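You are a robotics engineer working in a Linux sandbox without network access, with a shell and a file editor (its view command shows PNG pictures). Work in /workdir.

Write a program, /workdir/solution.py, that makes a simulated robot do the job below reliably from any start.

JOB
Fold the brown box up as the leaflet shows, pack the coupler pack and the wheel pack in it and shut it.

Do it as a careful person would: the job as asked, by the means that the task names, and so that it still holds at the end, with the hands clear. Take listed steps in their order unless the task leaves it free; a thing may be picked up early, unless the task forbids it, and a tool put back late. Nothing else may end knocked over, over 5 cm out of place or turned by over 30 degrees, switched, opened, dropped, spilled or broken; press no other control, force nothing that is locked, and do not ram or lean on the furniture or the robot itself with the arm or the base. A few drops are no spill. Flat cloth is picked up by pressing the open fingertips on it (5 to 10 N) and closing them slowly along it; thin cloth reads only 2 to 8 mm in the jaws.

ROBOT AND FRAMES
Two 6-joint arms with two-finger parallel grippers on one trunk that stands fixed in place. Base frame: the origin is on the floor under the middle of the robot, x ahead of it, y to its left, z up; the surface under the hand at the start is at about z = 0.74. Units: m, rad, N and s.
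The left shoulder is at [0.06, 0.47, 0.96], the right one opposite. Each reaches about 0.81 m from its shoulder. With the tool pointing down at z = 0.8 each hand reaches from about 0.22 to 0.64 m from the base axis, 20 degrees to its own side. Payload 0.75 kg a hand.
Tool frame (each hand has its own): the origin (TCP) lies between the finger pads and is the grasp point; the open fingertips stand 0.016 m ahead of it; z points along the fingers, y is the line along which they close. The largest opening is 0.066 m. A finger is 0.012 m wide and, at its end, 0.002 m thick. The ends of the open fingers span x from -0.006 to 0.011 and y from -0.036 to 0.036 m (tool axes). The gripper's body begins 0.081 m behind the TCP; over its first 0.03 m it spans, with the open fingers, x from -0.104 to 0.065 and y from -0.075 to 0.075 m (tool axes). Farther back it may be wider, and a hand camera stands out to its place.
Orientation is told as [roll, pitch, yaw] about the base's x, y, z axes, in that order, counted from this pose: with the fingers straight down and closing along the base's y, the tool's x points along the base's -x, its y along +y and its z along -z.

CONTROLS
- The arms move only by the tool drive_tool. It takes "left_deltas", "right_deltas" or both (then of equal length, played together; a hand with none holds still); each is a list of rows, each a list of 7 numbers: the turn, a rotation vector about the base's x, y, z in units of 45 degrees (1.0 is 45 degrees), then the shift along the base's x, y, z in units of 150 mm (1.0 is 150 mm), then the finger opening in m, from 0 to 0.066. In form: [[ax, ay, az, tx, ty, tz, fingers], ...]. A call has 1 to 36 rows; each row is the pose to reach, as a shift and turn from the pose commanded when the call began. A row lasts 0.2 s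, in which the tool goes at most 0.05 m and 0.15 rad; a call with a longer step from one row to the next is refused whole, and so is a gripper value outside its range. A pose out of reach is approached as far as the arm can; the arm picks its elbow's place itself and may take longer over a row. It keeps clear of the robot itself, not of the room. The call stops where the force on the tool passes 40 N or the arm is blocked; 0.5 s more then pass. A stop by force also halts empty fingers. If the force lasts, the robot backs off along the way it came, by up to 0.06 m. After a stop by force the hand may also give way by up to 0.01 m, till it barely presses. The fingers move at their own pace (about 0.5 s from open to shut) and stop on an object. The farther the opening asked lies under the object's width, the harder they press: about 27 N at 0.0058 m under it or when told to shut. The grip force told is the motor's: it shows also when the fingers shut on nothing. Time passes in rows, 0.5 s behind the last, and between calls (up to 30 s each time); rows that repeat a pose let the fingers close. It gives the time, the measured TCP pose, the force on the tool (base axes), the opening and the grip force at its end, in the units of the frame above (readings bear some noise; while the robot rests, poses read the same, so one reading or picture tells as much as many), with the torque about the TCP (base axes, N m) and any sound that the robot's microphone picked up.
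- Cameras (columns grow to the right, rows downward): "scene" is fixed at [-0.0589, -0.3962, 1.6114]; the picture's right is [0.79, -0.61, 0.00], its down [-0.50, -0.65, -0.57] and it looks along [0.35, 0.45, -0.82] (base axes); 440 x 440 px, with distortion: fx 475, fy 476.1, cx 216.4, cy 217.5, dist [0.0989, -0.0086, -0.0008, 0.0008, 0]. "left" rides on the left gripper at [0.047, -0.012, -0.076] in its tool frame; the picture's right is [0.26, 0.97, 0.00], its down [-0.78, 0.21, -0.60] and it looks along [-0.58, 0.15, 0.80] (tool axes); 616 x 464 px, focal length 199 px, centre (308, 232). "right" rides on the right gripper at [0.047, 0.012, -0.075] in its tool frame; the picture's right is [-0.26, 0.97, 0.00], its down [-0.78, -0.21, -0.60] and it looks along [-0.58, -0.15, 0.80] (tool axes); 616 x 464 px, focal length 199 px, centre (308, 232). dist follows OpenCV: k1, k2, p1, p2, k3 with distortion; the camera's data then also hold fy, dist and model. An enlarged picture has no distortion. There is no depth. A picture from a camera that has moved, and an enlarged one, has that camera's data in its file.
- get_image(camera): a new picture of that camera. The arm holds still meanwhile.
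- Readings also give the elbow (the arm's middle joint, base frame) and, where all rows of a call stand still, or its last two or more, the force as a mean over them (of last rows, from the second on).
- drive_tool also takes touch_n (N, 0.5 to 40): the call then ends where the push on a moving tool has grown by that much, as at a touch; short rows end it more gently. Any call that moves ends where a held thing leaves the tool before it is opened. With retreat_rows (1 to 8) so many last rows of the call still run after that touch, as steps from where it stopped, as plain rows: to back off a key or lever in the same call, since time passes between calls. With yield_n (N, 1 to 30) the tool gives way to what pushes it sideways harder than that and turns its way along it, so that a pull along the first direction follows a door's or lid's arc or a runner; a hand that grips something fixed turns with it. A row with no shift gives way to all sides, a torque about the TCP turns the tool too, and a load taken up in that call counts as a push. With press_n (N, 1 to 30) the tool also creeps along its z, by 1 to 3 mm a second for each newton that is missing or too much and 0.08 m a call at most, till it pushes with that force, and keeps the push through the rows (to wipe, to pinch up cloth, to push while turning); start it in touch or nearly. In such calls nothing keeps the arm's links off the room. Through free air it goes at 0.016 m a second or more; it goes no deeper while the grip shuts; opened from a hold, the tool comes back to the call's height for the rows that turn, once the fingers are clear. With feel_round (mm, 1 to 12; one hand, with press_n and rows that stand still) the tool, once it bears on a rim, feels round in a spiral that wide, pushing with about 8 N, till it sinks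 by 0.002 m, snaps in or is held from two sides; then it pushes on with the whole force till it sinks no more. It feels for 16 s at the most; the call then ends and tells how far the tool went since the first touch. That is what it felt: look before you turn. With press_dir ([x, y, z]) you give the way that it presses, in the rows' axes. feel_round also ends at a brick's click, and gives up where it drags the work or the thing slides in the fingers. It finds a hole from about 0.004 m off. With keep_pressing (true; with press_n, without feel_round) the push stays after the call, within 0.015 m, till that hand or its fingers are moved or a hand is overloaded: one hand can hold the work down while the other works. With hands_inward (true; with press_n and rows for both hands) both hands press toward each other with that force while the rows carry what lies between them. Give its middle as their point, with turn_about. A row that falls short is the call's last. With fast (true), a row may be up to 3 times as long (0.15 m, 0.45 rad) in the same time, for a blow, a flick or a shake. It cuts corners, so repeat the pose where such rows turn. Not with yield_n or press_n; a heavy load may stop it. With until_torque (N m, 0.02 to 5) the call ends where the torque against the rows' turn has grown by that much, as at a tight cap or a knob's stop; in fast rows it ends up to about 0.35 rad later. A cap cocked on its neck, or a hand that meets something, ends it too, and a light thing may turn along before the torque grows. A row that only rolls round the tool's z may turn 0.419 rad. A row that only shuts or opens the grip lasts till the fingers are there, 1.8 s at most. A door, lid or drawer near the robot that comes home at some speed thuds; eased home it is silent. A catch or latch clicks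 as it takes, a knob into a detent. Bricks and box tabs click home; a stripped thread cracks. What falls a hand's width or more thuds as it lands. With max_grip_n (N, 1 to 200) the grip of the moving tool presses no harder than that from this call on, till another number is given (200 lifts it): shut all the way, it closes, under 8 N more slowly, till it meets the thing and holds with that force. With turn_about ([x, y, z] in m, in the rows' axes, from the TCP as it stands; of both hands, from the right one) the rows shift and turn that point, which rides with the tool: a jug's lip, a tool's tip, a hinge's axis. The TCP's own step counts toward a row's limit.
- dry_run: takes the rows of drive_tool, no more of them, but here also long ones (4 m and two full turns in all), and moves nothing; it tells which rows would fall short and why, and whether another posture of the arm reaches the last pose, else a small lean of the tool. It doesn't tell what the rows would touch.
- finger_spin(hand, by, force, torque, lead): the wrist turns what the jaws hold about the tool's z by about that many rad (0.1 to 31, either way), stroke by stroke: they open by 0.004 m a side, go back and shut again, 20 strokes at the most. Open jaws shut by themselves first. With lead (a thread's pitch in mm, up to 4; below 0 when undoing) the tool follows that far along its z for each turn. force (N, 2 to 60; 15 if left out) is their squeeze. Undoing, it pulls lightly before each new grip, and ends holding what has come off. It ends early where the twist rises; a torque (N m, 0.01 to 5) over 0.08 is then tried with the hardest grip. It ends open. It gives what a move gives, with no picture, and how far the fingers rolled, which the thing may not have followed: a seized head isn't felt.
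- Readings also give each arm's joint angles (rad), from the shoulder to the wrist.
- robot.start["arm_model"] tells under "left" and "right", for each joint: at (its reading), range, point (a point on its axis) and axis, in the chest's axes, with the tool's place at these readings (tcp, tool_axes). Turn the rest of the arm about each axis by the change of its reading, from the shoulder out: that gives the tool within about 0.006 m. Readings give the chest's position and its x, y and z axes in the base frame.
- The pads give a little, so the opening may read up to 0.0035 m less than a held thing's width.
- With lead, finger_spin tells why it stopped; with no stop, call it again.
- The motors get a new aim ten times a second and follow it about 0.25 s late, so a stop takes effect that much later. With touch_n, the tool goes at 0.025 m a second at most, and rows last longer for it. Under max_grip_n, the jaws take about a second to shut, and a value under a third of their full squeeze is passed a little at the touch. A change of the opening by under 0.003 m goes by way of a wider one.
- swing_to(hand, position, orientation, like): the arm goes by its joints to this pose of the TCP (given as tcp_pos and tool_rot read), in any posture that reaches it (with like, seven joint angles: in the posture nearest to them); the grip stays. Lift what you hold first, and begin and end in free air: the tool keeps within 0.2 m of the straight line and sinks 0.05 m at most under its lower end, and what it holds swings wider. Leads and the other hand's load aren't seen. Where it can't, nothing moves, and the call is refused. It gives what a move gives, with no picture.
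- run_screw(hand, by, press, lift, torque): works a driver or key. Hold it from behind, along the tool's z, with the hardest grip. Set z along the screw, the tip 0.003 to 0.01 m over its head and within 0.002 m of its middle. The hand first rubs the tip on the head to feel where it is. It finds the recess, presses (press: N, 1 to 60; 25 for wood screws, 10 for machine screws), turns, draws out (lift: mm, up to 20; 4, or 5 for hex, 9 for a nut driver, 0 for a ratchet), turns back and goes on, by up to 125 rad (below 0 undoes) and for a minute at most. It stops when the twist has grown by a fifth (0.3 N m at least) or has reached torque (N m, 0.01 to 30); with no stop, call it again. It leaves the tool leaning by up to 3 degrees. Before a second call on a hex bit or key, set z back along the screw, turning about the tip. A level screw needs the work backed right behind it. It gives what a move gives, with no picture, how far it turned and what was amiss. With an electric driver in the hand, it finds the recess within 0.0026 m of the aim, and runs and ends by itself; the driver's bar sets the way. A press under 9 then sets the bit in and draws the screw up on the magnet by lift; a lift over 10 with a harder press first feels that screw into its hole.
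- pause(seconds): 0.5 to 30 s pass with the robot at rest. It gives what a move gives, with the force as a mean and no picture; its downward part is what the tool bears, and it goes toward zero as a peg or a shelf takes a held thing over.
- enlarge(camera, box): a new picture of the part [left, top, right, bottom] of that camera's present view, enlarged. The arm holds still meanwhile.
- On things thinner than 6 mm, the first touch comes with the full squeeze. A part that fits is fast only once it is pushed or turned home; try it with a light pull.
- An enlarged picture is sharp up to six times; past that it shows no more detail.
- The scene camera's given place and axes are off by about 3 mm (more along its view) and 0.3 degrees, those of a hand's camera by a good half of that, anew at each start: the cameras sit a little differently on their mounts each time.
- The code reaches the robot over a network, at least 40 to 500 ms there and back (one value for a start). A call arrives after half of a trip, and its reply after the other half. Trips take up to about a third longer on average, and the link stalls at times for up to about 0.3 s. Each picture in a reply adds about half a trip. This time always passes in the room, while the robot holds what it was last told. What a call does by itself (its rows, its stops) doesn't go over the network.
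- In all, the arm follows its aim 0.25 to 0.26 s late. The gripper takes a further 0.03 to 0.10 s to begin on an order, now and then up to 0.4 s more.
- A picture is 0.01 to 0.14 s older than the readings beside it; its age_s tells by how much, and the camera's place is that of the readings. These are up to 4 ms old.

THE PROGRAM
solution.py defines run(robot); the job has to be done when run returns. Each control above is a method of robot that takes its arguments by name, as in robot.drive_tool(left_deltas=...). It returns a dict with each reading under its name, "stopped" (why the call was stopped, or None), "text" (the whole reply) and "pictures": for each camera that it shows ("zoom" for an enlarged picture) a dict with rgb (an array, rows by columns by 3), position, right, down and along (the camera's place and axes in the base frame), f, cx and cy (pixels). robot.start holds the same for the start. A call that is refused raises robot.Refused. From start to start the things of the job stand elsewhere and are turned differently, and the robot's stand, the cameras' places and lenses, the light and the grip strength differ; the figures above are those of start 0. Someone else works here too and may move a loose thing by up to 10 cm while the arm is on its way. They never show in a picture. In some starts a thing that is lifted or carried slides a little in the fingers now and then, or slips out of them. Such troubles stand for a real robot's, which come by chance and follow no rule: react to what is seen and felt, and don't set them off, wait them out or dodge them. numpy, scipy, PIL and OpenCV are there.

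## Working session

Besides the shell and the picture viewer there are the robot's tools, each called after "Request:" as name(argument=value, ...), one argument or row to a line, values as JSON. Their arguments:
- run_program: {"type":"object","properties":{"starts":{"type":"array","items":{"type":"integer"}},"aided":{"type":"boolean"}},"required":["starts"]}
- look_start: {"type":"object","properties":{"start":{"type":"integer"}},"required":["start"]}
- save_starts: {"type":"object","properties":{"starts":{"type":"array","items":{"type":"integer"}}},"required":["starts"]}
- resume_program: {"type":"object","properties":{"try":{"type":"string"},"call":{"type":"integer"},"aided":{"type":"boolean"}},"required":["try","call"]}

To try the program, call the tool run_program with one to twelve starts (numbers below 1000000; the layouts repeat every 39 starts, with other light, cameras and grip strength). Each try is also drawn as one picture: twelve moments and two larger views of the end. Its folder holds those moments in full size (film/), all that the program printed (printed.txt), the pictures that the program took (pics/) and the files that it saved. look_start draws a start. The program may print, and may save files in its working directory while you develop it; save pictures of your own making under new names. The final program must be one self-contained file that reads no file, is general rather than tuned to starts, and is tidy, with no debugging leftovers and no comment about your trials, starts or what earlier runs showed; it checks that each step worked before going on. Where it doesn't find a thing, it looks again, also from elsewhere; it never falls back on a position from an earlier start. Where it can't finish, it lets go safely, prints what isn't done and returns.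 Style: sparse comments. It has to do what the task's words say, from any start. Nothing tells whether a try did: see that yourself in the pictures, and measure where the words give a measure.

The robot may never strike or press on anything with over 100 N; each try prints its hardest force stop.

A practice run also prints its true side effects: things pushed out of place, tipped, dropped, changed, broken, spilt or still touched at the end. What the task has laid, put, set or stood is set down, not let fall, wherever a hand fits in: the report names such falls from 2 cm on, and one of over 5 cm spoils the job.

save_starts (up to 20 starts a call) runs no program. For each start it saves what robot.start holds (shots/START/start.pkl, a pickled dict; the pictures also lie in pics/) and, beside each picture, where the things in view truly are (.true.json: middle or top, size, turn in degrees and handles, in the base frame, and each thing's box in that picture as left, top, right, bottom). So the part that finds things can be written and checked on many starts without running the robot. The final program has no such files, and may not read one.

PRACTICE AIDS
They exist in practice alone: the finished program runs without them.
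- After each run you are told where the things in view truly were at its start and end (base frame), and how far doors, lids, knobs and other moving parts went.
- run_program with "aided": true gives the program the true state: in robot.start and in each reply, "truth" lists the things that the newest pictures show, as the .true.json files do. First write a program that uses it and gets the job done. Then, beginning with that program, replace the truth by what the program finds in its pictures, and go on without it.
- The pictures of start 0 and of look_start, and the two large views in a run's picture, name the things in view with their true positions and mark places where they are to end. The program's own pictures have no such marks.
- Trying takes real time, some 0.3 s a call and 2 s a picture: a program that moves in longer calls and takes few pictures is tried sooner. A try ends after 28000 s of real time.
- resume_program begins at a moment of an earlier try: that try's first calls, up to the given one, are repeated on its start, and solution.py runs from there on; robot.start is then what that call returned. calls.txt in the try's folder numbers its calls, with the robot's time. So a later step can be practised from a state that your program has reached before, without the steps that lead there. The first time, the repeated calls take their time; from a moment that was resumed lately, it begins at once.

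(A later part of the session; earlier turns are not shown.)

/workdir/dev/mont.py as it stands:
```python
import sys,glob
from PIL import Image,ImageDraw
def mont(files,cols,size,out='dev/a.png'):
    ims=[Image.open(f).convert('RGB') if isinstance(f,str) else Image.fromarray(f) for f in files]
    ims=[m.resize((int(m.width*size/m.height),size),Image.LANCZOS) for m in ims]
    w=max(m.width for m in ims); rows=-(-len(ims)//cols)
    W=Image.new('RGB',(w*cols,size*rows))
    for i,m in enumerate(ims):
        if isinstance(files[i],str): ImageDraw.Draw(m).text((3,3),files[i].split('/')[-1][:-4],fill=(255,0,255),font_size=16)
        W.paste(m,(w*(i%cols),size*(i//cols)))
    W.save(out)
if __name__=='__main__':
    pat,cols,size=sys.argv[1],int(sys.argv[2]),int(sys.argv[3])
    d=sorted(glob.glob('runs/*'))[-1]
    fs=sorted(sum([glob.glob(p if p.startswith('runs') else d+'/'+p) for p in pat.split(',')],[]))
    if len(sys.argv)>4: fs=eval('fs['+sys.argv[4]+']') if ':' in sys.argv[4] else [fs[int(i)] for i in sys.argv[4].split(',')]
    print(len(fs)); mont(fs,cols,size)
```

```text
truly, at the start (base frame, m): brown box middle [0.291, -0.063, 0.741], turned -18.0 degrees; coupler pack middle [0.323, 0.294, 0.748], turned -49.0 degrees; brown box inside top [0.291, -0.061, 0.743], turned -18.0 degrees; wheel pack middle [0.422, -0.433, 0.748], turned 94.0 degrees; brown box lid middle [0.348, 0.112, 0.741], turned to -0.0 degrees (shut 90.0, open 0.0); brown box back wall middle [0.32, 0.027, 0.741], turned to -0.0 degrees (shut 90.0, open 0.0); brown box lid flap middle [0.375, 0.193, 0.741], turned to 0.0 degrees (shut 90.0, open 0.0); brown box right lid wing middle [0.455, 0.08, 0.741], turned to 0.0 degrees (shut 90.0, open 0.0); brown box left lid wing middle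 [0.244, 0.15, 0.741], turned to 0.0 degrees (shut 90.0, open 0.0); brown box right back ear middle [0.436, -0.011, 0.741], turned to 0.0 degrees (shut 90.0, open 0.0); brown box left back ear middle [0.204, 0.064, 0.741], turned to 0.0 degrees (shut 90.0, open 0.0); box leaflet middle [0.607, 0.052, 0.873], turned -88.0 degrees; brown box right front ear middle [0.377, -0.191, 0.741], turned to -0.0 degrees (shut 90.0, open 0.0); brown box right side middle [0.407, -0.101, 0.741], turned to 0.0 degrees (shut 90.0, open 0.0); brown box left side middle [0.175, -0.025, 0.741], turned to -0.0 degrees (shut 90.0, open 0.0); brown box front wall middle [0.261, -0.153, 0.741], turned to -0.0 degrees (shut 90.0, open 0.0)
truly, at the end (base frame, m): brown box wall top middle [0.359, -0.083, 0.793], turned to 89.1 degrees (shut 90.0, open 0.0); brown box lid flap middle [0.359, -0.075, 0.77], turned to 86.8 degrees (shut 90.0, open 0.0); brown box front wall middle [0.359, -0.086, 0.767], turned to 89.4 degrees (shut 90.0, open 0.0); brown box inner wall middle [0.359, -0.079, 0.768], turned to 90.1 degrees (shut 90.0, open 0.0); brown box lid middle [0.362, -0.01, 0.792], turned to 93.0 degrees (shut 90.0, open 0.0); brown box left lid wing middle [0.27, -0.009, 0.773], turned to 89.2 degrees (shut 90.0, open 0.0); brown box right side middle [0.458, -0.022, 0.767], turned to 90.0 degrees (shut 90.0, open 0.0); brown box left side middle [0.265, -0.013, 0.767], turned to 89.9 degrees (shut 90.0, open 0.0); brown box back wall middle [0.365, 0.053, 0.767], turned to 87.5 degrees (shut 90.0, open 0.0); box leaflet middle [0.608, 0.052, 0.873], turned -88.0 degrees
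truly, parts that move: brown box lid turns from 90 (shut) to 0 (open) degrees: -0 at the start, -5.8 to 94.1 on the way, 93 at the end; brown box back wall turns from 90 (shut) to 0 (open) degrees: -0 at the start, -3.4 to 90.5 on the way, 87.5 at the end; brown box lid flap turns from 90 (shut) to 0 (open) degrees: 0 at the start, -33.9 to 122 on the way, 86.8 at the end; brown box right lid wing turns from 90 (shut) to 0 (open) degrees: 0 at the start, -0.8 to 153 on the way, 89.9 at the end; brown box left lid wing turns from 90 (shut) to 0 (open) degrees: 0 at the start, 0 to 151.8 on the way, 89.2 at the end; brown box right back ear turns from 90 (shut) to 0 (open) degrees: 0 at the start, -73.9 to 150.2 on the way, 89.8 at the end; brown box left back ear turns from 90 (shut) to 0 (open) degrees: 0 at the start, -59 to 149.6 on the way, 89.5 at the end; brown box right front ear turns from 90 (shut) to 0 (open) degrees: -0 at the start, -74 to 142.2 on the way, 89.6 at the end
The box is folded, packed and shut.

start 1069: the program ran to its end; ended at 720 s after 251 calls; force stops 0; side effects: none; picture: runs/095_start1069/film.png
truly, at the start (base frame, m): brown box middle [0.446, -0.029, 0.741], turned 1.0 degrees; coupler pack middle [0.525, 0.347, 0.748], turned 39.0 degrees; brown box inside top [0.446, -0.028, 0.743], turned 1.0 degrees; wheel pack middle [0.381, -0.305, 0.748], turned 77.0 degrees; brown box left front ear middle [0.325, -0.127, 0.741], turned to -0.0 degrees (shut 90.0, open 0.0); brown box left lid wing middle [0.331, 0.156, 0.741], turned to 0.0 degrees (shut 90.0, open 0.0); brown box left back ear middle [0.322, 0.063, 0.741], turned to 0.0 degrees (shut 90.0, open 0.0); brown box left side middle [0.323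, -0.032, 0.741], turned to 0.0 degrees (shut 90.0, open 0.0); brown box wall top middle [0.448, -0.153, 0.741], turned to -0.0 degrees (shut 90.0, open 0.0); brown box front wall middle [0.447, -0.124, 0.741], turned to -0.0 degrees (shut 90.0, open 0.0); brown box inner wall middle [0.448, -0.181, 0.741], turned to -0.0 degrees (shut 90.0, open 0.0); brown box lid middle [0.442, 0.155, 0.741], turned to -0.0 degrees (shut 90.0, open 0.0); brown box back wall middle [0.444, 0.065, 0.741], turned to -0.0 degrees (shut 90.0, open 0.0); brown box lid flap middle [0.441, 0.24, 0.741], turned to 0.0 degrees (shut 90.0, open 0.0); brown box right lid wing middle [0.553, 0.16, 0.741], turned to 0.0 degrees (shut 90.0, open 0.0); brown box right front ear middle [0.569, -0.122, 0.741], turned to -0.0 degrees (shut 90.0, open 0.0)
truly, at the end (base frame, m): brown box wall top middle [0.36, -0.078, 0.793], turned to 87.9 degrees (shut 90.0, open 0.0); brown box lid flap middle [0.36, -0.07, 0.77], turned to 86.7 degrees (shut 90.0, open 0.0); brown box front wall middle [0.36, -0.081, 0.767], turned to 89.4 degrees (shut 90.0, open 0.0); brown box inner wall middle [0.36, -0.074, 0.768], turned to 91.3 degrees (shut 90.0, open 0.0); brown box lid middle [0.363, -0.005, 0.792], turned to 93.0 degrees (shut 90.0, open 0.0); brown box right lid wing middle [0.455, -0.012, 0.773], turned to 88.5 degrees (shut 90.0, open 0.0); brown box left side middle [0.266, -0.007, 0.767], turned to 89.8 degrees (shut 90.0, open 0.0); brown box right side middle [0.459, -0.016, 0.767], turned to 89.9 degrees (shut 90.0, open 0.0); brown box back wall middle [0.366, 0.058, 0.767], turned to 87.5 degrees (shut 90.0, open 0.0)
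truly, parts that move: brown box left front ear turns from 90 (shut) to 0 (open) degrees: -0 at the start, -52.3 to 142.7 on the way, 89.6 at the end; brown box left lid wing turns from 90 (shut) to 0 (open) degrees: 0 at the start, 0 to 153.9 on the way, 90.2 at the end; brown box left back ear turns from 90 (shut) to 0 (open) degrees: 0 at the start, -52.2 to 148.3 on the way, 89.6 at the end; brown box left side turns from 90 (shut) to 0 (open) degrees: 0 at the start, 0 to 152.9 on the way, 89.8 at the end; brown box wall top turns from 90 (shut) to 0 (open) degrees: -0 at the start, -0.3 to 97.3 on the way, 87.9 at the end; brown box front wall turns from 90 (shut) to 0 (open) degrees: -0 at the start, -1.3 to 90.5 on the way, 89.4 at the end; brown box inner wall turns from 90 (shut) to 0 (open) degrees: -0 at the start, -0 to 109.4 on the way, 91.3 at the end; brown box lid turns from 90 (shut) to 0 (open) degrees: -0 at the start, -5.8 to 93.6 on the way, 93 at the end
The box is folded, packed and shut.

start 1070: the program ran to its end; ended at 713 s after 251 calls; force stops 0; side effects: none; picture: runs/095_start1070/film.png
truly, at the start (base frame, m): brown box middle [0.392, -0.106, 0.741], turned 37.0 degrees; coupler pack middle [0.541, 0.415, 0.748], turned 36.0 degrees; brown box inside top [0.391, -0.105, 0.743], turned 37.0 degrees; wheel pack middle [0.417, -0.464, 0.748], turned 12.0 degrees; brown box left front ear middle [0.352, -0.256, 0.741], turned to -0.0 degrees (shut 90.0, open 0.0); brown box front wall middle [0.449, -0.182, 0.741], turned to -0.0 degrees (shut 90.0, open 0.0); brown box left side middle [0.294, -0.18, 0.741], turned to 0.0 degrees (shut 90.0, open 0.0); brown box wall top middle [0.466, -0.205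, 0.741], turned to -0.0 degrees (shut 90.0, open 0.0); brown box inner wall middle [0.483, -0.228, 0.741], turned to -0.0 degrees (shut 90.0, open 0.0); brown box left back ear middle [0.238, -0.105, 0.741], turned to 0.0 degrees (shut 90.0, open 0.0); brown box back wall middle [0.335, -0.031, 0.741], turned to -0.0 degrees (shut 90.0, open 0.0); brown box lid middle [0.281, 0.041, 0.741], turned to -0.0 degrees (shut 90.0, open 0.0); brown box right front ear middle [0.547, -0.109, 0.741], turned to -0.0 degrees (shut 90.0, open 0.0); brown box right side middle [0.489, -0.033, 0.741], turned to -0.0 degrees (shut 90.0, open 0.0); brown box lid flap middle [0.23, 0.109, 0.741], turned to 0.0 degrees (shut 90.0, open 0.0); brown box right lid wing middle [0.368, 0.11, 0.741], turned to 0.0 degrees (shut 90.0, open 0.0)
truly, at the end (base frame, m): brown box wall top middle [0.358, -0.08, 0.792], turned to 91.8 degrees (shut 90.0, open 0.0); brown box lid flap middle [0.359, -0.072, 0.77], turned to 86.7 degrees (shut 90.0, open 0.0); brown box front wall middle [0.358, -0.084, 0.767], turned to 89.4 degrees (shut 90.0, open 0.0); brown box inner wall middle [0.359, -0.077, 0.767], turned to 87.4 degrees (shut 90.0, open 0.0); brown box lid middle [0.361, -0.007, 0.792], turned to 93.0 degrees (shut 90.0, open 0.0); brown box right side middle [0.458, -0.018, 0.767], turned to 89.9 degrees (shut 90.0, open 0.0); brown box left side middle [0.265, -0.01, 0.767], turned to 90.0 degrees (shut 90.0, open 0.0); brown box back wall middle [0.364, 0.056, 0.767], turned to 87.5 degrees (shut 90.0, open 0.0); box leaflet middle [0.738, -0.079, 0.873], turned -79.0 degrees
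truly, parts that move: brown box left front ear turns from 90 (shut) to 0 (open) degrees: -0 at the start, -62.9 to 143.5 on the way, 89.6 at the end; brown box front wall turns from 90 (shut) to 0 (open) degrees: -0 at the start, -2.3 to 90.5 on the way, 89.4 at the end; brown box left side turns from 90 (shut) to 0 (open) degrees: 0 at the start, 0 to 156.1 on the way, 90 at the end; brown box wall top turns from 90 (shut) to 0 (open) degrees: -0 at the start, -0.4 to 97.4 on the way, 91.8 at the end; brown box inner wall turns from 90 (shut) to 0 (open) degrees: -0 at the start, -0 to 109.5 on the way, 87.4 at the end; brown box left back ear turns from 90 (shut) to 0 (open) degrees: 0 at the start, -62.8 to 149.1 on the way, 89.7 at the end; brown box back wall turns from 90 (shut) to 0 (open) degrees: -0 at the start, -3.2 to 90.5 on the way, 87.5 at the end; brown box lid turns from 90 (shut) to 0 (open) degrees: -0 at the start, -2.8 to 93.7 on the way, 93 at the end
The box is folded, packed and shut.

start 1071: the program ran to its end; ended at 693 s after 235 calls; force stops 0; side effects: none; picture: runs/095_start1071/film.png
truly, at the start (base frame, m): brown box middle [0.416, -0.039, 0.741], turned 9.0 degrees; coupler pack middle [0.314, 0.39, 0.748], turned 87.0 degrees; brown box inside top [0.416, -0.038, 0.743], turned 9.0 degrees; wheel pack middle [0.368, -0.308, 0.748], turned -43.0 degrees; brown box lid middle [0.386, 0.142, 0.741], turned to -0.0 degrees (shut 90.0, open 0.0); brown box lid flap middle [0.372, 0.226, 0.741], turned to 0.0 degrees (shut 90.0, open 0.0); brown box left lid wing middle [0.276, 0.127, 0.741], turned to 0.0 degrees (shut 90.0, open 0.0); brown box right lid wing middle [0.495, 0.163, 0.741], turned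 to 0.0 degrees (shut 90.0, open 0.0); brown box back wall middle [0.401, 0.054, 0.741], turned to -0.0 degrees (shut 90.0, open 0.0); brown box left back ear middle [0.28, 0.034, 0.741], turned to 0.0 degrees (shut 90.0, open 0.0); brown box left front ear middle [0.311, -0.153, 0.741], turned to -0.0 degrees (shut 90.0, open 0.0); brown box left side middle [0.295, -0.059, 0.741], turned to 0.0 degrees (shut 90.0, open 0.0); brown box right back ear middle [0.521, 0.073, 0.741], turned to 0.0 degrees (shut 90.0, open 0.0); brown box front wall middle [0.431, -0.133, 0.741], turned to -0.0 degrees (shut 90.0, open 0.0); brown box wall top middle [0.436, -0.161, 0.741], turned to -0.0 degrees (shut 90.0, open 0.0); brown box inner wall middle [0.441, -0.189, 0.741], turned to -0.0 degrees (shut 90.0, open 0.0)
truly, at the end (base frame, m): brown box wall top middle [0.357, -0.09, 0.793], turned to 89.9 degrees (shut 90.0, open 0.0); brown box front wall middle [0.357, -0.094, 0.767], turned to 89.4 degrees (shut 90.0, open 0.0); brown box lid flap middle [0.357, -0.082, 0.769], turned to 86.4 degrees (shut 90.0, open 0.0); brown box inner wall middle [0.357, -0.087, 0.767], turned to 89.3 degrees (shut 90.0, open 0.0); brown box lid middle [0.361, -0.017, 0.792], turned to 93.3 degrees (shut 90.0, open 0.0); brown box left lid wing middle [0.268, -0.015, 0.772], turned to 89.3 degrees (shut 90.0, open 0.0); brown box left side middle [0.264, -0.02, 0.767], turned to 89.9 degrees (shut 90.0, open 0.0); brown box right side middle [0.457, -0.03, 0.767], turned to 89.9 degrees (shut 90.0, open 0.0); brown box back wall middle [0.364, 0.046, 0.767], turned to 87.6 degrees (shut 90.0, open 0.0)
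truly, parts that move: brown box lid turns from 90 (shut) to 0 (open) degrees: -0 at the start, -5.7 to 93.3 on the way, 93.3 at the end; brown box lid flap turns from 90 (shut) to 0 (open) degrees: 0 at the start, -35.5 to 121.5 on the way, 86.4 at the end; brown box left lid wing turns from 90 (shut) to 0 (open) degrees: 0 at the start, 0 to 152.2 on the way, 89.3 at the end; brown box right lid wing turns from 90 (shut) to 0 (open) degrees: 0 at the start, 0 to 152 on the way, 89.2 at the end; brown box back wall turns from 90 (shut) to 0 (open) degrees: -0 at the start, -3.8 to 90.5 on the way, 87.6 at the end; brown box left back ear turns from 90 (shut) to 0 (open) degrees: 0 at the start, -50.9 to 148.7 on the way, 90 at the end; brown box left front ear turns from 90 (shut) to 0 (open) degrees: -0 at the start, -50.9 to 143.3 on the way, 89.6 at the end; brown box left side turns from 90 (shut) to 0 (open) degrees: 0 at the start, 0 to 152.5 on the way, 89.9 at the end
The box is folded, packed and shut.

start 1072: the program ran to its end; ended at 669 s after 244 calls; force stops 0; side effects: none; picture: runs/095_start1072/film.png
truly, at the start (base frame, m): brown box middle [0.285, -0.06, 0.741], turned 10.0 degrees; coupler pack middle [0.442, 0.307, 0.748], turned -149.0 degrees; brown box inside top [0.285, -0.058, 0.743], turned 10.0 degrees; wheel pack middle [0.386, -0.341, 0.748], turned -132.0 degrees; brown box right back ear middle [0.389, 0.054, 0.741], turned to 0.0 degrees (shut 90.0, open 0.0); brown box right lid wing middle [0.362, 0.144, 0.741], turned to 0.0 degrees (shut 90.0, open 0.0); brown box back wall middle [0.268, 0.034, 0.741], turned to -0.0 degrees (shut 90.0, open 0.0); brown box lid middle [0.253, 0.122,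 0.741], turned to -0.0 degrees (shut 90.0, open 0.0); brown box inner wall middle [0.312, -0.209, 0.741], turned to -0.0 degrees (shut 90.0, open 0.0); brown box wall top middle [0.307, -0.181, 0.741], turned to -0.0 degrees (shut 90.0, open 0.0); brown box right front ear middle [0.422, -0.132, 0.741], turned to -0.0 degrees (shut 90.0, open 0.0); brown box front wall middle [0.302, -0.153, 0.741], turned to -0.0 degrees (shut 90.0, open 0.0); brown box right side middle [0.405, -0.038, 0.741], turned to 0.0 degrees (shut 90.0, open 0.0); brown box lid flap middle [0.238, 0.205, 0.741], turned to 0.0 degrees (shut 90.0, open 0.0); brown box left front ear middle [0.181, -0.175, 0.741], turned to -0.0 degrees (shut 90.0, open 0.0); brown box left side middle [0.165, -0.081, 0.741], turned to 0.0 degrees (shut 90.0, open 0.0)
truly, at the end (base frame, m): brown box wall top middle [0.364, -0.087, 0.793], turned to 89.6 degrees (shut 90.0, open 0.0); brown box front wall middle [0.364, -0.091, 0.767], turned to 89.4 degrees (shut 90.0, open 0.0); brown box lid flap middle [0.365, -0.079, 0.77], turned to 86.5 degrees (shut 90.0, open 0.0); brown box inner wall middle [0.364, -0.084, 0.767], turned to 89.6 degrees (shut 90.0, open 0.0); brown box lid middle [0.368, -0.014, 0.792], turned to 93.2 degrees (shut 90.0, open 0.0); brown box right side middle [0.464, -0.027, 0.767], turned to 90.1 degrees (shut 90.0, open 0.0); brown box left side middle [0.271, -0.016, 0.767], turned to 90.0 degrees (shut 90.0, open 0.0); brown box back wall middle [0.371, 0.049, 0.767], turned to 87.6 degrees (shut 90.0, open 0.0); box leaflet middle [0.694, 0.053, 0.873], turned -78.0 degrees
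truly, parts that move: brown box right back ear turns from 90 (shut) to 0 (open) degrees: 0 at the start, -74.3 to 149.4 on the way, 89.5 at the end; brown box right lid wing turns from 90 (shut) to 0 (open) degrees: 0 at the start, 0 to 155.5 on the way, 91.2 at the end; brown box back wall turns from 90 (shut) to 0 (open) degrees: -0 at the start, -2.9 to 90.5 on the way, 87.6 at the end; brown box lid turns from 90 (shut) to 0 (open) degrees: -0 at the start, -4.5 to 94.5 on the way, 93.2 at the end; brown box inner wall turns from 90 (shut) to 0 (open) degrees: -0 at the start, -0.1 to 109.6 on the way, 89.6 at the end; brown box wall top turns from 90 (shut) to 0 (open) degrees: -0 at the start, -0 to 97.5 on the way, 89.6 at the end; brown box right front ear turns from 90 (shut) to 0 (open) degrees: -0 at the start, -74.3 to 142.6 on the way, 89.6 at the end; brown box front wall turns from 90 (shut) to 0 (open) degrees: -0 at the start, -5.4 to 90.6 on the way, 89.4 at the end
The box is folded, packed and shut.

start 1073: the program ran to its end; ended at 680 s after 234 calls; force stops 0; side effects: none; picture: runs/095_start1073/film.png
truly, at the start (base frame, m): brown box middle [0.338, 0.048, 0.741], turned -13.0 degrees; coupler pack middle [0.532, 0.35, 0.748], turned -14.0 degrees; brown box inside top [0.339, 0.05, 0.743], turned -13.0 degrees; wheel pack middle [0.461, -0.331, 0.748], turned 106.0 degrees; brown box wall top middle [0.31, -0.072, 0.741], turned to -0.0 degrees (shut 90.0, open 0.0); brown box inner wall middle [0.304, -0.1, 0.741], turned to -0.0 degrees (shut 90.0, open 0.0); brown box front wall middle [0.317, -0.044, 0.741], turned to -0.0 degrees (shut 90.0, open 0.0); brown box right front ear middle [0.436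, -0.072, 0.741], turned to -0.0 degrees (shut 90.0, open 0.0); brown box back wall middle [0.36, 0.14, 0.741], turned to -0.0 degrees (shut 90.0, open 0.0); brown box left back ear middle [0.241, 0.167, 0.741], turned to 0.0 degrees (shut 90.0, open 0.0); brown box lid middle [0.38, 0.227, 0.741], turned to -0.0 degrees (shut 90.0, open 0.0); brown box right side middle [0.457, 0.02, 0.741], turned to 0.0 degrees (shut 90.0, open 0.0); brown box left lid wing middle [0.273, 0.256, 0.741], turned to 0.0 degrees (shut 90.0, open 0.0); brown box left front ear middle [0.198, -0.017, 0.741], turned to -0.0 degrees (shut 90.0, open 0.0); brown box left side middle [0.219, 0.076, 0.741], turned to -0.0 degrees (shut 90.0, open 0.0); brown box right back ear middle [0.479, 0.112, 0.741], turned to 0.0 degrees (shut 90.0, open 0.0)
truly, at the end (base frame, m): brown box wall top middle [0.365, -0.085, 0.793], turned to 89.8 degrees (shut 90.0, open 0.0); brown box lid flap middle [0.366, -0.077, 0.77], turned to 86.8 degrees (shut 90.0, open 0.0); brown box front wall middle [0.365, -0.089, 0.767], turned to 89.4 degrees (shut 90.0, open 0.0); brown box inner wall middle [0.365, -0.082, 0.767], turned to 89.4 degrees (shut 90.0, open 0.0); brown box lid middle [0.368, -0.012, 0.792], turned to 92.9 degrees (shut 90.0, open 0.0); brown box left lid wing middle [0.277, -0.011, 0.773], turned to 90.4 degrees (shut 90.0, open 0.0); brown box left side middle [0.272, -0.015, 0.767], turned to 90.0 degrees (shut 90.0, open 0.0); brown box right side middle [0.465, -0.024, 0.767], turned to 90.0 degrees (shut 90.0, open 0.0); brown box back wall middle [0.371, 0.051, 0.767], turned to 87.5 degrees (shut 90.0, open 0.0); box leaflet middle [0.713, 0.067, 0.873], turned -90.0 degrees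; blue lead middle [0.551, -0.432, 0.743]
truly, parts that move: brown box wall top turns from 90 (shut) to 0 (open) degrees: -0 at the start, -0.1 to 97.4 on the way, 89.8 at the end; brown box inner wall turns from 90 (shut) to 0 (open) degrees: -0 at the start, -0 to 109.4 on the way, 89.4 at the end; brown box front wall turns from 90 (shut) to 0 (open) degrees: -0 at the start, -5.5 to 90.5 on the way, 89.4 at the end; brown box right front ear turns from 90 (shut) to 0 (open) degrees: -0 at the start, -75.1 to 142.8 on the way, 89.6 at the end; brown box back wall turns from 90 (shut) to 0 (open) degrees: -0 at the start, -2.2 to 90.5 on the way, 87.5 at the end; brown box left back ear turns from 90 (shut) to 0 (open) degrees: 0 at the start, -64.6 to 151.2 on the way, 90.1 at the end; brown box lid turns from 90 (shut) to 0 (open) degrees: -0 at the start, -3.4 to 92.9 on the way, 92.9 at the end; brown box right side turns from 90 (shut) to 0 (open) degrees: 0 at the start, 0 to 159.9 on the way, 90 at the end
The box is folded, packed and shut.
```

```bash
cd /workdir; python3 dev/chk.py 95; grep -n pause runs/095_start1063/calls.txt | cut -c1-60 | tr '\n' ';'; echo; for d in runs/095_*; do echo -n "${d##*start}: "; grep pause $d/calls.txt | head -2 | awk '{printf "%s %s %s | ", $1, $2, $3}'; echo; done
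```

```text
67:67 196.2 s pause;108:108 328.6 s pause;117:117 368.3 s pause;126:126 408.1 s pause;135:135 441.3 s pause;151:151 492.1 s pause;160:160 526.8 s pause;215:215 701.7 s pause;225:225 747.6 s pause;235:235 786.8 s pause;282:282 920.0 s pause;
1062: 61 137.4 s | 91 226.3 s | 
1063: 67 196.2 s | 108 328.6 s | 
1064: 44 121.6 s | 68 203.1 s | 
1065: 52 129.4 s | 79 210.7 s | 
1066: 56 133.3 s | 81 212.9 s | 
1067: 56 141.6 s | 81 216.7 s | 
1068: 56 130.2 s | 86 221.0 s | 
1069: 43 105.6 s | 67 182.1 s | 
1070: 44 109.4 s | 80 213.0 s | 
1071: 38 100.1 s | 64 177.4 s | 
1072: 56 120.5 s | 81 193.3 s | 
1073: 45 110.3 s | 69 184.8 s | 
```

View /workdir/dev/a.png

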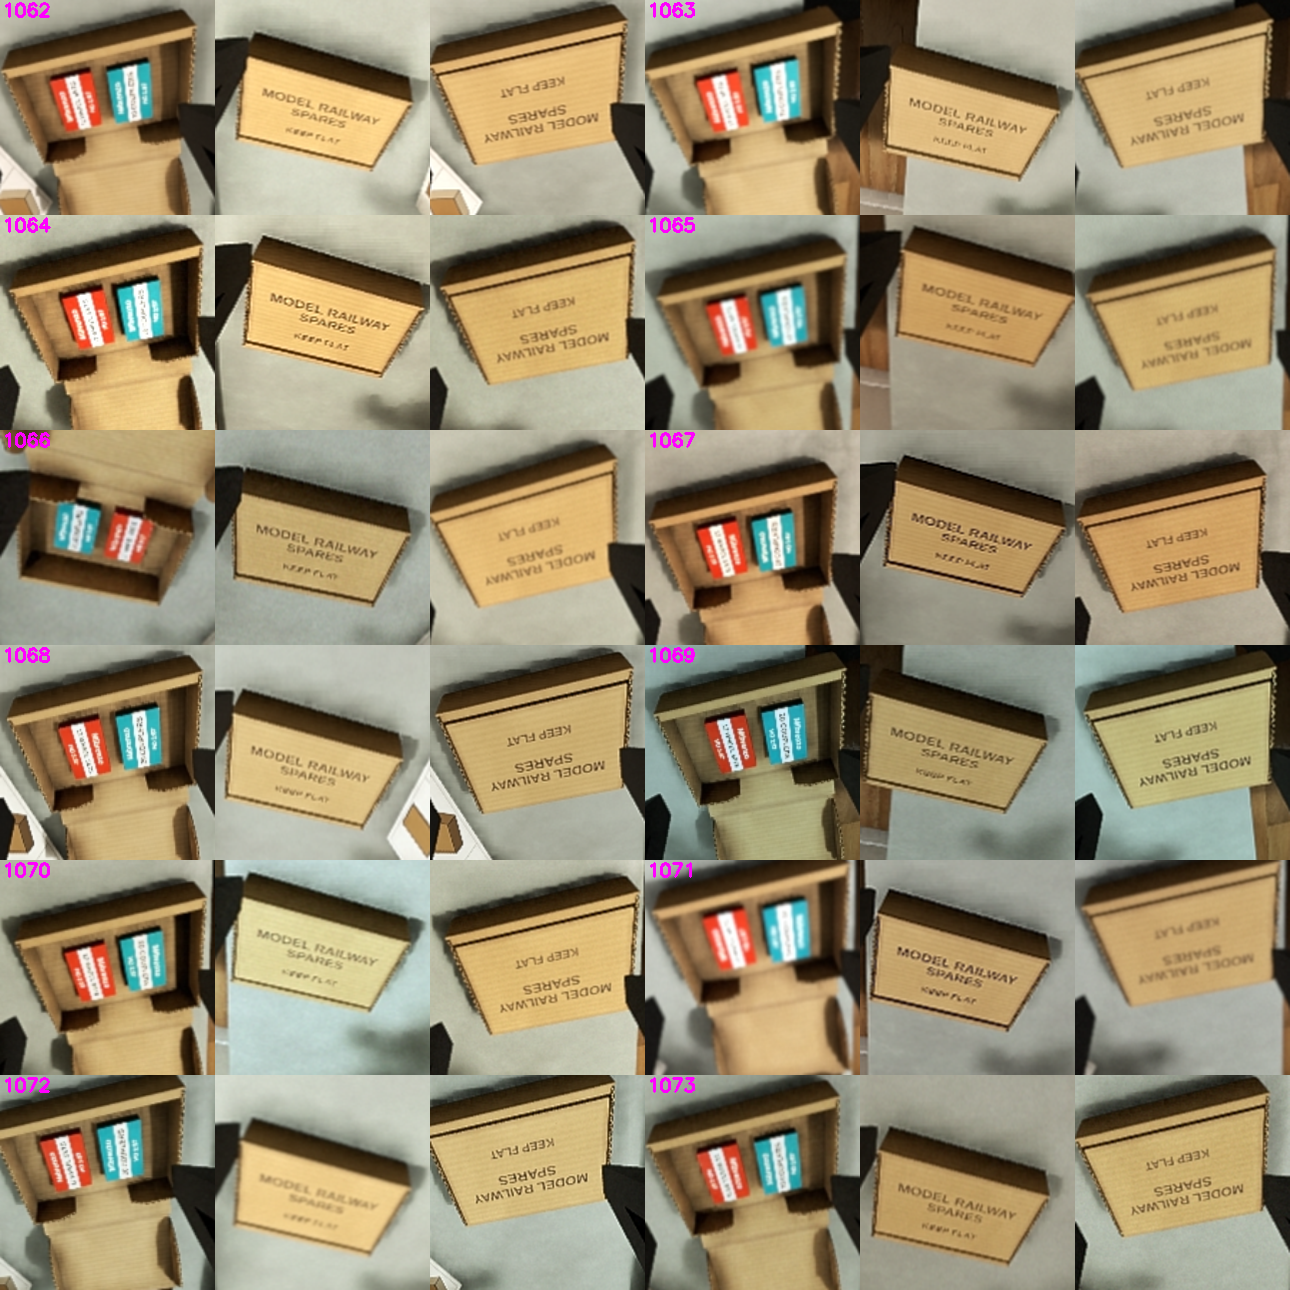

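Request:
run_program(
  starts=[1074,1075,1076,1077,1078,1079,1080,1081,1082,1083,1084,1085],
)

```text
start 1074: the program ran to its end; ended at 765 s after 270 calls; force stops 0; side effects: none; picture: runs/096_start1074/film.png
truly, at the start (base frame, m): brown box middle [0.356, -0.074, 0.741], turned 5.0 degrees; coupler pack middle [0.309, 0.29, 0.748], turned 97.0 degrees; brown box inside top [0.356, -0.072, 0.743], turned 5.0 degrees; wheel pack middle [0.331, -0.323, 0.748], turned -45.0 degrees; brown box wall top middle [0.366, -0.197, 0.741], turned to -0.0 degrees (shut 90.0, open 0.0); brown box inner wall middle [0.368, -0.225, 0.741], turned to -0.0 degrees (shut 90.0, open 0.0); brown box front wall middle [0.364, -0.168, 0.741], turned to -0.0 degrees (shut 90.0, open 0.0); brown box left front ear middle [0.242, -0.179, 0.741], turned to -0.0 degrees (shut 90.0, open 0.0); brown box right front ear middle [0.485, -0.158, 0.741], turned to -0.0 degrees (shut 90.0, open 0.0); brown box left side middle [0.234, -0.084, 0.741], turned to 0.0 degrees (shut 90.0, open 0.0); brown box right side middle [0.478, -0.064, 0.741], turned to 0.0 degrees (shut 90.0, open 0.0); brown box lid middle [0.34, 0.11, 0.741], turned to -0.0 degrees (shut 90.0, open 0.0); brown box lid flap middle [0.333, 0.194, 0.741], turned to 0.0 degrees (shut 90.0, open 0.0); brown box back wall middle [0.348, 0.021, 0.741], turned to -0.0 degrees (shut 90.0, open 0.0); brown box left lid wing middle [0.229, 0.103, 0.741], turned to 0.0 degrees (shut 90.0, open 0.0); brown box right lid wing middle [0.451, 0.122, 0.741], turned to 0.0 degrees (shut 90.0, open 0.0)
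truly, at the end (base frame, m): brown box wall top middle [0.362, -0.089, 0.793], turned to 86.0 degrees (shut 90.0, open 0.0); brown box front wall middle [0.362, -0.092, 0.767], turned to 89.4 degrees (shut 90.0, open 0.0); brown box inner wall middle [0.362, -0.085, 0.768], turned to 93.2 degrees (shut 90.0, open 0.0); brown box lid flap middle [0.362, -0.081, 0.769], turned to 86.3 degrees (shut 90.0, open 0.0); brown box lid middle [0.365, -0.016, 0.791], turned to 93.5 degrees (shut 90.0, open 0.0); brown box left lid wing middle [0.272, -0.015, 0.772], turned to 89.4 degrees (shut 90.0, open 0.0); brown box left side middle [0.268, -0.019, 0.767], turned to 89.9 degrees (shut 90.0, open 0.0); brown box right side middle [0.461, -0.027, 0.767], turned to 89.9 degrees (shut 90.0, open 0.0); brown box back wall middle [0.367, 0.047, 0.767], turned to 87.6 degrees (shut 90.0, open 0.0); box leaflet middle [0.689, 0.033, 0.873], turned -84.0 degrees
truly, parts that move: brown box wall top turns from 90 (shut) to 0 (open) degrees: -0 at the start, -0.2 to 97.9 on the way, 86 at the end; brown box inner wall turns from 90 (shut) to 0 (open) degrees: -0 at the start, -0 to 115.8 on the way, 93.2 at the end; brown box front wall turns from 90 (shut) to 0 (open) degrees: -0 at the start, -2.1 to 90.5 on the way, 89.4 at the end; brown box left front ear turns from 90 (shut) to 0 (open) degrees: -0 at the start, -69.8 to 143.1 on the way, 89.6 at the end; brown box right front ear turns from 90 (shut) to 0 (open) degrees: -0 at the start, -74.1 to 142.1 on the way, 89.6 at the end; brown box left side turns from 90 (shut) to 0 (open) degrees: 0 at the start, 0 to 158.2 on the way, 89.9 at the end; brown box right side turns from 90 (shut) to 0 (open) degrees: 0 at the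 start, 0 to 159.6 on the way, 89.9 at the end; brown box lid turns from 90 (shut) to 0 (open) degrees: -0 at the start, -5.3 to 94.3 on the way, 93.5 at the end
While trying to lock the front wall: the front wall is not between the fingers.
The box is folded, packed and shut.

start 1075: the program ran to its end; ended at 764 s after 245 calls; force stops 0; side effects: none; picture: runs/096_start1075/film.png
truly, at the start (base frame, m): brown box middle [0.425, -0.063, 0.741], turned 165.0 degrees; coupler pack middle [0.47, 0.285, 0.748], turned 101.0 degrees; brown box inside top [0.424, -0.065, 0.743], turned 165.0 degrees; wheel pack middle [0.375, -0.446, 0.748], turned 11.0 degrees; brown box lid middle [0.377, -0.241, 0.741], turned to -0.0 degrees (shut 90.0, open 0.0); brown box back wall middle [0.4, -0.155, 0.741], turned to -0.0 degrees (shut 90.0, open 0.0); brown box right lid wing middle [0.269, -0.216, 0.741], turned to 0.0 degrees (shut 90.0, open 0.0); brown box lid flap middle [0.355, -0.323, 0.741], turned to 0.0 degrees (shut 90.0, open 0.0); brown box right back ear middle [0.283, -0.123, 0.741], turned to 0.0 degrees (shut 90.0, open 0.0); brown box left lid wing middle [0.484, -0.273, 0.741], turned to 0.0 degrees (shut 90.0, open 0.0); brown box left back ear middle [0.518, -0.186, 0.741], turned to 0.0 degrees (shut 90.0, open 0.0); brown box right side middle [0.307, -0.032, 0.741], turned to 0.0 degrees (shut 90.0, open 0.0); brown box right front ear middle [0.331, 0.06, 0.741], turned to -0.0 degrees (shut 90.0, open 0.0); brown box left side middle [0.543, -0.095, 0.741], turned to 0.0 degrees (shut 90.0, open 0.0); brown box front wall middle [0.449, 0.028, 0.741], turned to -0.0 degrees (shut 90.0, open 0.0); brown box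 wall top middle [0.457, 0.056, 0.741], turned to -0.0 degrees (shut 90.0, open 0.0)
truly, at the end (base frame, m): brown box wall top middle [0.357, 0.082, 0.792], turned to 94.7 degrees (shut 90.0, open 0.0); brown box front wall middle [0.357, 0.085, 0.767], turned to 89.5 degrees (shut 90.0, open 0.0); brown box inner wall middle [0.357, 0.078, 0.767], turned to 84.5 degrees (shut 90.0, open 0.0); brown box lid flap middle [0.357, 0.074, 0.768], turned to 85.7 degrees (shut 90.0, open 0.0); brown box lid middle [0.357, 0.009, 0.791], turned to 94.0 degrees (shut 90.0, open 0.0); brown box right lid wing middle [0.265, 0.011, 0.772], turned to 90.1 degrees (shut 90.0, open 0.0); brown box left side middle [0.454, 0.016, 0.767], turned to 90.0 degrees (shut 90.0, open 0.0); brown box right side middle [0.261, 0.016, 0.767], turned to 89.9 degrees (shut 90.0, open 0.0); brown box back wall middle [0.357, -0.054, 0.767], turned to 87.6 degrees (shut 90.0, open 0.0)
truly, parts that move: brown box lid turns from 90 (shut) to 0 (open) degrees: -0 at the start, -3.7 to 95.2 on the way, 94 at the end; brown box back wall turns from 90 (shut) to 0 (open) degrees: -0 at the start, -2.3 to 90.5 on the way, 87.6 at the end; brown box right lid wing turns from 90 (shut) to 0 (open) degrees: 0 at the start, 0 to 153.2 on the way, 90.1 at the end; brown box lid flap turns from 90 (shut) to 0 (open) degrees: 0 at the start, -30.6 to 120.7 on the way, 85.7 at the end; brown box right back ear turns from 90 (shut) to 0 (open) degrees: 0 at the start, -68.5 to 150.8 on the way, 89.6 at the end; brown box left lid wing turns from 90 (shut) to 0 (open) degrees: 0 at the start, 0 to 155.5 on the way, 91.2 at the end; brown box left back ear turns from 90 (shut) to 0 (open) degrees: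 0 at the start, -72.5 to 149.2 on the way, 89.6 at the end; brown box right side turns from 90 (shut) to 0 (open) degrees: 0 at the start, 0 to 157.8 on the way, 89.9 at the end
While trying to pack the wheel pack: a hand was stopped on its way.
The box is folded, packed and shut.

start 1076: the program ran to its end; ended at 673 s after 239 calls; force stops 0; side effects: none; picture: runs/096_start1076/film.png
truly, at the start (base frame, m): brown box middle [0.391, -0.014, 0.741], turned 16.0 degrees; coupler pack middle [0.323, 0.37, 0.748], turned 142.0 degrees; brown box inside top [0.391, -0.012, 0.743], turned 16.0 degrees; wheel pack middle [0.391, -0.348, 0.748], turned 148.0 degrees; brown box wall top middle [0.426, -0.132, 0.741], turned to -0.0 degrees (shut 90.0, open 0.0); brown box front wall middle [0.418, -0.105, 0.741], turned to -0.0 degrees (shut 90.0, open 0.0); brown box inner wall middle [0.434, -0.159, 0.741], turned to -0.0 degrees (shut 90.0, open 0.0); brown box left front ear middle [0.301, -0.139, 0.741], turned to -0.0 degrees (shut 90.0, open 0.0); brown box right lid wing middle [0.445, 0.197, 0.741], turned to 0.0 degrees (shut 90.0, open 0.0); brown box lid middle [0.339, 0.163, 0.741], turned to -0.0 degrees (shut 90.0, open 0.0); brown box left side middle [0.274, -0.048, 0.741], turned to 0.0 degrees (shut 90.0, open 0.0); brown box lid flap middle [0.315, 0.245, 0.741], turned to 0.0 degrees (shut 90.0, open 0.0); brown box right front ear middle [0.535, -0.07, 0.741], turned to -0.0 degrees (shut 90.0, open 0.0); brown box right back ear middle [0.482, 0.111, 0.741], turned to 0.0 degrees (shut 90.0, open 0.0); brown box back wall middle [0.365, 0.077, 0.741], turned to -0.0 degrees (shut 90.0, open 0.0); brown box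 right side middle [0.508, 0.021, 0.741], turned to 0.0 degrees (shut 90.0, open 0.0)
truly, at the end (base frame, m): brown box middle [0.363, -0.015, 0.741], turned -3.0 degrees; brown box wall top middle [0.36, -0.081, 0.793], turned to 88.7 degrees (shut 90.0, open 0.0); brown box lid flap middle [0.361, -0.073, 0.77], turned to 86.7 degrees (shut 90.0, open 0.0); brown box front wall middle [0.36, -0.085, 0.767], turned to 89.4 degrees (shut 90.0, open 0.0); brown box inner wall middle [0.36, -0.078, 0.768], turned to 90.5 degrees (shut 90.0, open 0.0); brown box lid middle [0.364, -0.008, 0.792], turned to 93.0 degrees (shut 90.0, open 0.0); brown box left lid wing middle [0.272, -0.007, 0.773], turned to 89.9 degrees (shut 90.0, open 0.0); brown box right side middle [0.46, -0.02, 0.767], turned to 90.0 degrees (shut 90.0, open 0.0); brown box left side middle [0.267, -0.011, 0.767], turned to 90.0 degrees (shut 90.0, open 0.0); brown box back wall middle [0.367, 0.055, 0.767], turned to 87.5 degrees (shut 90.0, open 0.0); box leaflet middle [0.69, -0.029, 0.873], turned -85.0 degrees
truly, parts that move: brown box wall top turns from 90 (shut) to 0 (open) degrees: -0 at the start, -0.1 to 97.1 on the way, 88.7 at the end; brown box front wall turns from 90 (shut) to 0 (open) degrees: -0 at the start, -3.8 to 90.5 on the way, 89.4 at the end; brown box inner wall turns from 90 (shut) to 0 (open) degrees: -0 at the start, -0 to 110 on the way, 90.5 at the end; brown box left front ear turns from 90 (shut) to 0 (open) degrees: -0 at the start, -68.8 to 143.3 on the way, 89.6 at the end; brown box right lid wing turns from 90 (shut) to 0 (open) degrees: 0 at the start, 0 to 153.9 on the way, 90.4 at the end; brown box lid turns from 90 (shut) to 0 (open) degrees: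 -0 at the start, -3.9 to 93.6 on the way, 93 at the end; brown box left side turns from 90 (shut) to 0 (open) degrees: 0 at the start, 0 to 157.9 on the way, 90 at the end; brown box lid flap turns from 90 (shut) to 0 (open) degrees: 0 at the start, -31.2 to 123.1 on the way, 86.7 at the end
The box is folded, packed and shut.

start 1077: the program ran to its end; ended at 734 s after 255 calls; force stops 0; side effects: none; picture: runs/096_start1077/film.png
truly, at the start (base frame, m): brown box middle [0.36, -0.1, 0.741], turned 8.0 degrees; coupler pack middle [0.402, 0.307, 0.748], turned -130.0 degrees; brown box inside top [0.36, -0.098, 0.743], turned 8.0 degrees; wheel pack middle [0.426, -0.444, 0.748], turned -49.0 degrees; brown box lid middle [0.334, 0.083, 0.741], turned to -0.0 degrees (shut 90.0, open 0.0); brown box back wall middle [0.347, -0.006, 0.741], turned to -0.0 degrees (shut 90.0, open 0.0); brown box right lid wing middle [0.443, 0.102, 0.741], turned to 0.0 degrees (shut 90.0, open 0.0); brown box lid flap middle [0.322, 0.167, 0.741], turned to 0.0 degrees (shut 90.0, open 0.0); brown box left lid wing middle [0.223, 0.07, 0.741], turned to 0.0 degrees (shut 90.0, open 0.0); brown box right back ear middle [0.467, 0.011, 0.741], turned to 0.0 degrees (shut 90.0, open 0.0); brown box left back ear middle [0.226, -0.024, 0.741], turned to 0.0 degrees (shut 90.0, open 0.0); brown box right side middle [0.481, -0.082, 0.741], turned to 0.0 degrees (shut 90.0, open 0.0); brown box inner wall middle [0.382, -0.25, 0.741], turned to -0.0 degrees (shut 90.0, open 0.0); brown box wall top middle [0.377, -0.222, 0.741], turned to -0.0 degrees (shut 90.0, open 0.0); brown box front wall middle [0.373, -0.193, 0.741], turned to -0.0 degrees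 (shut 90.0, open 0.0); brown box left side middle [0.239, -0.117, 0.741], turned to 0.0 degrees (shut 90.0, open 0.0)
truly, at the end (base frame, m): brown box wall top middle [0.362, -0.088, 0.793], turned to 89.5 degrees (shut 90.0, open 0.0); brown box lid flap middle [0.363, -0.08, 0.771], turned to 87.0 degrees (shut 90.0, open 0.0); brown box front wall middle [0.362, -0.092, 0.767], turned to 89.4 degrees (shut 90.0, open 0.0); brown box inner wall middle [0.363, -0.084, 0.767], turned to 89.7 degrees (shut 90.0, open 0.0); brown box lid middle [0.366, -0.015, 0.792], turned to 92.7 degrees (shut 90.0, open 0.0); brown box left lid wing middle [0.274, -0.014, 0.773], turned to 89.4 degrees (shut 90.0, open 0.0); brown box left side middle [0.269, -0.018, 0.767], turned to 90.0 degrees (shut 90.0, open 0.0); brown box right side middle [0.462, -0.027, 0.767], turned to 90.0 degrees (shut 90.0, open 0.0); brown box back wall middle [0.369, 0.048, 0.767], turned to 87.5 degrees (shut 90.0, open 0.0); box leaflet middle [0.664, -0.097, 0.873], turned -86.0 degrees
truly, parts that move: brown box lid turns from 90 (shut) to 0 (open) degrees: -0 at the start, -6.9 to 93.2 on the way, 92.7 at the end; brown box back wall turns from 90 (shut) to 0 (open) degrees: -0 at the start, -3 to 90.5 on the way, 87.5 at the end; brown box right lid wing turns from 90 (shut) to 0 (open) degrees: 0 at the start, 0 to 154.4 on the way, 90.5 at the end; brown box lid flap turns from 90 (shut) to 0 (open) degrees: 0 at the start, -35.5 to 130 on the way, 87 at the end; brown box left lid wing turns from 90 (shut) to 0 (open) degrees: 0 at the start, 0 to 152 on the way, 89.4 at the end; brown box right back ear turns from 90 (shut) to 0 (open) degrees: 0 at the start, -74.5 to 149.6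 on the way, 90 at the end; brown box left back ear turns from 90 (shut) to 0 (open) degrees: 0 at the start, -70.4 to 151.3 on the way, 90 at the end; brown box right side turns from 90 (shut) to 0 (open) degrees: 0 at the start, 0 to 159.7 on the way, 90 at the end
While trying to move the coupler pack aside: the coupler pack has moved.
The box is folded, packed and shut.

start 1078: the program ran to its end; ended at 726 s after 250 calls; force stops 0; side effects: none; picture: runs/096_start1078/film.png
truly, at the start (base frame, m): brown box middle [0.342, -0.017, 0.741], turned -11.0 degrees; coupler pack middle [0.325, 0.496, 0.748], turned 76.0 degrees; brown box inside top [0.343, -0.015, 0.743], turned -11.0 degrees; wheel pack middle [0.455, -0.334, 0.748], turned 162.0 degrees; brown box right front ear middle [0.443, -0.134, 0.741], turned to -0.0 degrees (shut 90.0, open 0.0); brown box front wall middle [0.323, -0.11, 0.741], turned to -0.0 degrees (shut 90.0, open 0.0); brown box wall top middle [0.318, -0.138, 0.741], turned to -0.0 degrees (shut 90.0, open 0.0); brown box inner wall middle [0.312, -0.166, 0.741], turned to -0.0 degrees (shut 90.0, open 0.0); brown box right side middle [0.462, -0.041, 0.741], turned to 0.0 degrees (shut 90.0, open 0.0); brown box lid flap middle [0.395, 0.247, 0.741], turned to 0.0 degrees (shut 90.0, open 0.0); brown box lid middle [0.379, 0.164, 0.741], turned to -0.0 degrees (shut 90.0, open 0.0); brown box right lid wing middle [0.488, 0.145, 0.741], turned to 0.0 degrees (shut 90.0, open 0.0); brown box left lid wing middle [0.27, 0.189, 0.741], turned to 0.0 degrees (shut 90.0, open 0.0); brown box right back ear middle [0.48, 0.051, 0.741], turned to 0.0 degrees (shut 90.0, open 0.0); brown box back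 wall middle [0.361, 0.076, 0.741], turned to -0.0 degrees (shut 90.0, open 0.0); brown box left side middle [0.222, 0.007, 0.741], turned to 0.0 degrees (shut 90.0, open 0.0)
truly, at the end (base frame, m): brown box wall top middle [0.36, -0.078, 0.793], turned to 88.3 degrees (shut 90.0, open 0.0); brown box front wall middle [0.36, -0.081, 0.767], turned to 89.4 degrees (shut 90.0, open 0.0); brown box inner wall middle [0.36, -0.074, 0.768], turned to 90.9 degrees (shut 90.0, open 0.0); brown box lid flap middle [0.361, -0.069, 0.768], turned to 85.8 degrees (shut 90.0, open 0.0); brown box lid middle [0.364, -0.005, 0.791], turned to 93.9 degrees (shut 90.0, open 0.0); brown box left side middle [0.268, -0.006, 0.767], turned to 90.0 degrees (shut 90.0, open 0.0); brown box right side middle [0.46, -0.017, 0.767], turned to 90.1 degrees (shut 90.0, open 0.0); brown box back wall middle [0.368, 0.058, 0.767], turned to 87.6 degrees (shut 90.0, open 0.0); box leaflet middle [0.692, 0.042, 0.873], turned -85.0 degrees
truly, parts that move: brown box right front ear turns from 90 (shut) to 0 (open) degrees: -0 at the start, -73.2 to 141.7 on the way, 89.6 at the end; brown box front wall turns from 90 (shut) to 0 (open) degrees: -0 at the start, -3.4 to 90.5 on the way, 89.4 at the end; brown box wall top turns from 90 (shut) to 0 (open) degrees: -0 at the start, -0.3 to 97 on the way, 88.3 at the end; brown box inner wall turns from 90 (shut) to 0 (open) degrees: -0 at the start, -0 to 110.1 on the way, 90.9 at the end; brown box right side turns from 90 (shut) to 0 (open) degrees: 0 at the start, 0 to 159.3 on the way, 90.1 at the end; brown box lid flap turns from 90 (shut) to 0 (open) degrees: 0 at the start, -30.7 to 117.4 on the way, 85.8 at the end; brown box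 lid turns from 90 (shut) to 0 (open) degrees: -0 at the start, -7.2 to 94.8 on the way, 93.9 at the end; brown box right lid wing turns from 90 (shut) to 0 (open) degrees: 0 at the start, 0 to 151.1 on the way, 88.7 at the end
While trying to pack the wheel pack: the wheel pack has moved.
The box is folded, packed and shut.

start 1079: the program ran to its end; ended at 715 s after 254 calls; force stops 0; side effects: none; picture: runs/096_start1079/film.png
truly, at the start (base frame, m): brown box middle [0.319, -0.12, 0.741], turned -24.0 degrees; coupler pack middle [0.394, 0.269, 0.748], turned 142.0 degrees; brown box inside top [0.32, -0.118, 0.743], turned -24.0 degrees; wheel pack middle [0.344, -0.409, 0.748], turned -171.0 degrees; brown box right front ear middle [0.391, -0.257, 0.741], turned to -0.0 degrees (shut 90.0, open 0.0); brown box right side middle [0.431, -0.17, 0.741], turned to 0.0 degrees (shut 90.0, open 0.0); brown box front wall middle [0.28, -0.206, 0.741], turned to -0.0 degrees (shut 90.0, open 0.0); brown box wall top middle [0.268, -0.233, 0.741], turned to -0.0 degrees (shut 90.0, open 0.0); brown box inner wall middle [0.257, -0.258, 0.741], turned to -0.0 degrees (shut 90.0, open 0.0); brown box left back ear middle [0.247, 0.016, 0.741], turned to 0.0 degrees (shut 90.0, open 0.0); brown box left lid wing middle [0.295, 0.097, 0.741], turned to 0.0 degrees (shut 90.0, open 0.0); brown box back wall middle [0.358, -0.034, 0.741], turned to -0.0 degrees (shut 90.0, open 0.0); brown box lid middle [0.395, 0.048, 0.741], turned to -0.0 degrees (shut 90.0, open 0.0); brown box right back ear middle [0.469, -0.084, 0.741], turned to 0.0 degrees (shut 90.0, open 0.0); brown box left side middle [0.208, -0.07, 0.741], turned to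 0.0 degrees (shut 90.0, open 0.0); brown box lid flap middle [0.43, 0.125, 0.741], turned to 0.0 degrees (shut 90.0, open 0.0)
truly, at the end (base frame, m): brown box wall top middle [0.363, -0.082, 0.793], turned to 89.5 degrees (shut 90.0, open 0.0); brown box lid flap middle [0.364, -0.073, 0.77], turned to 86.7 degrees (shut 90.0, open 0.0); brown box front wall middle [0.363, -0.085, 0.767], turned to 89.4 degrees (shut 90.0, open 0.0); brown box inner wall middle [0.363, -0.078, 0.767], turned to 89.7 degrees (shut 90.0, open 0.0); brown box lid middle [0.367, -0.008, 0.792], turned to 93.0 degrees (shut 90.0, open 0.0); brown box left lid wing middle [0.275, -0.007, 0.773], turned to 90.3 degrees (shut 90.0, open 0.0); brown box left side middle [0.27, -0.011, 0.767], turned to 89.9 degrees (shut 90.0, open 0.0); brown box right side middle [0.463, -0.02, 0.767], turned to 89.9 degrees (shut 90.0, open 0.0); brown box back wall middle [0.37, 0.055, 0.767], turned to 87.5 degrees (shut 90.0, open 0.0); box leaflet middle [0.661, -0.066, 0.873], turned -92.0 degrees
truly, parts that move: brown box right front ear turns from 90 (shut) to 0 (open) degrees: -0 at the start, -70 to 142.8 on the way, 89.6 at the end; brown box right side turns from 90 (shut) to 0 (open) degrees: 0 at the start, 0 to 158.4 on the way, 89.9 at the end; brown box front wall turns from 90 (shut) to 0 (open) degrees: -0 at the start, -3.5 to 90.5 on the way, 89.4 at the end; brown box wall top turns from 90 (shut) to 0 (open) degrees: -0 at the start, -0.1 to 97.7 on the way, 89.5 at the end; brown box inner wall turns from 90 (shut) to 0 (open) degrees: -0 at the start, -0.1 to 109.6 on the way, 89.7 at the end; brown box left back ear turns from 90 (shut) to 0 (open) degrees: 0 at the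 start, -62.9 to 149.7 on the way, 89.5 at the end; brown box left lid wing turns from 90 (shut) to 0 (open) degrees: 0 at the start, 0 to 153.7 on the way, 90.3 at the end; brown box back wall turns from 90 (shut) to 0 (open) degrees: -0 at the start, -2.7 to 90.5 on the way, 87.5 at the end
The box is folded, packed and shut.

start 1080: the program ran to its end; ended at 719 s after 266 calls; force stops 0; side effects: none; picture: runs/096_start1080/film.png
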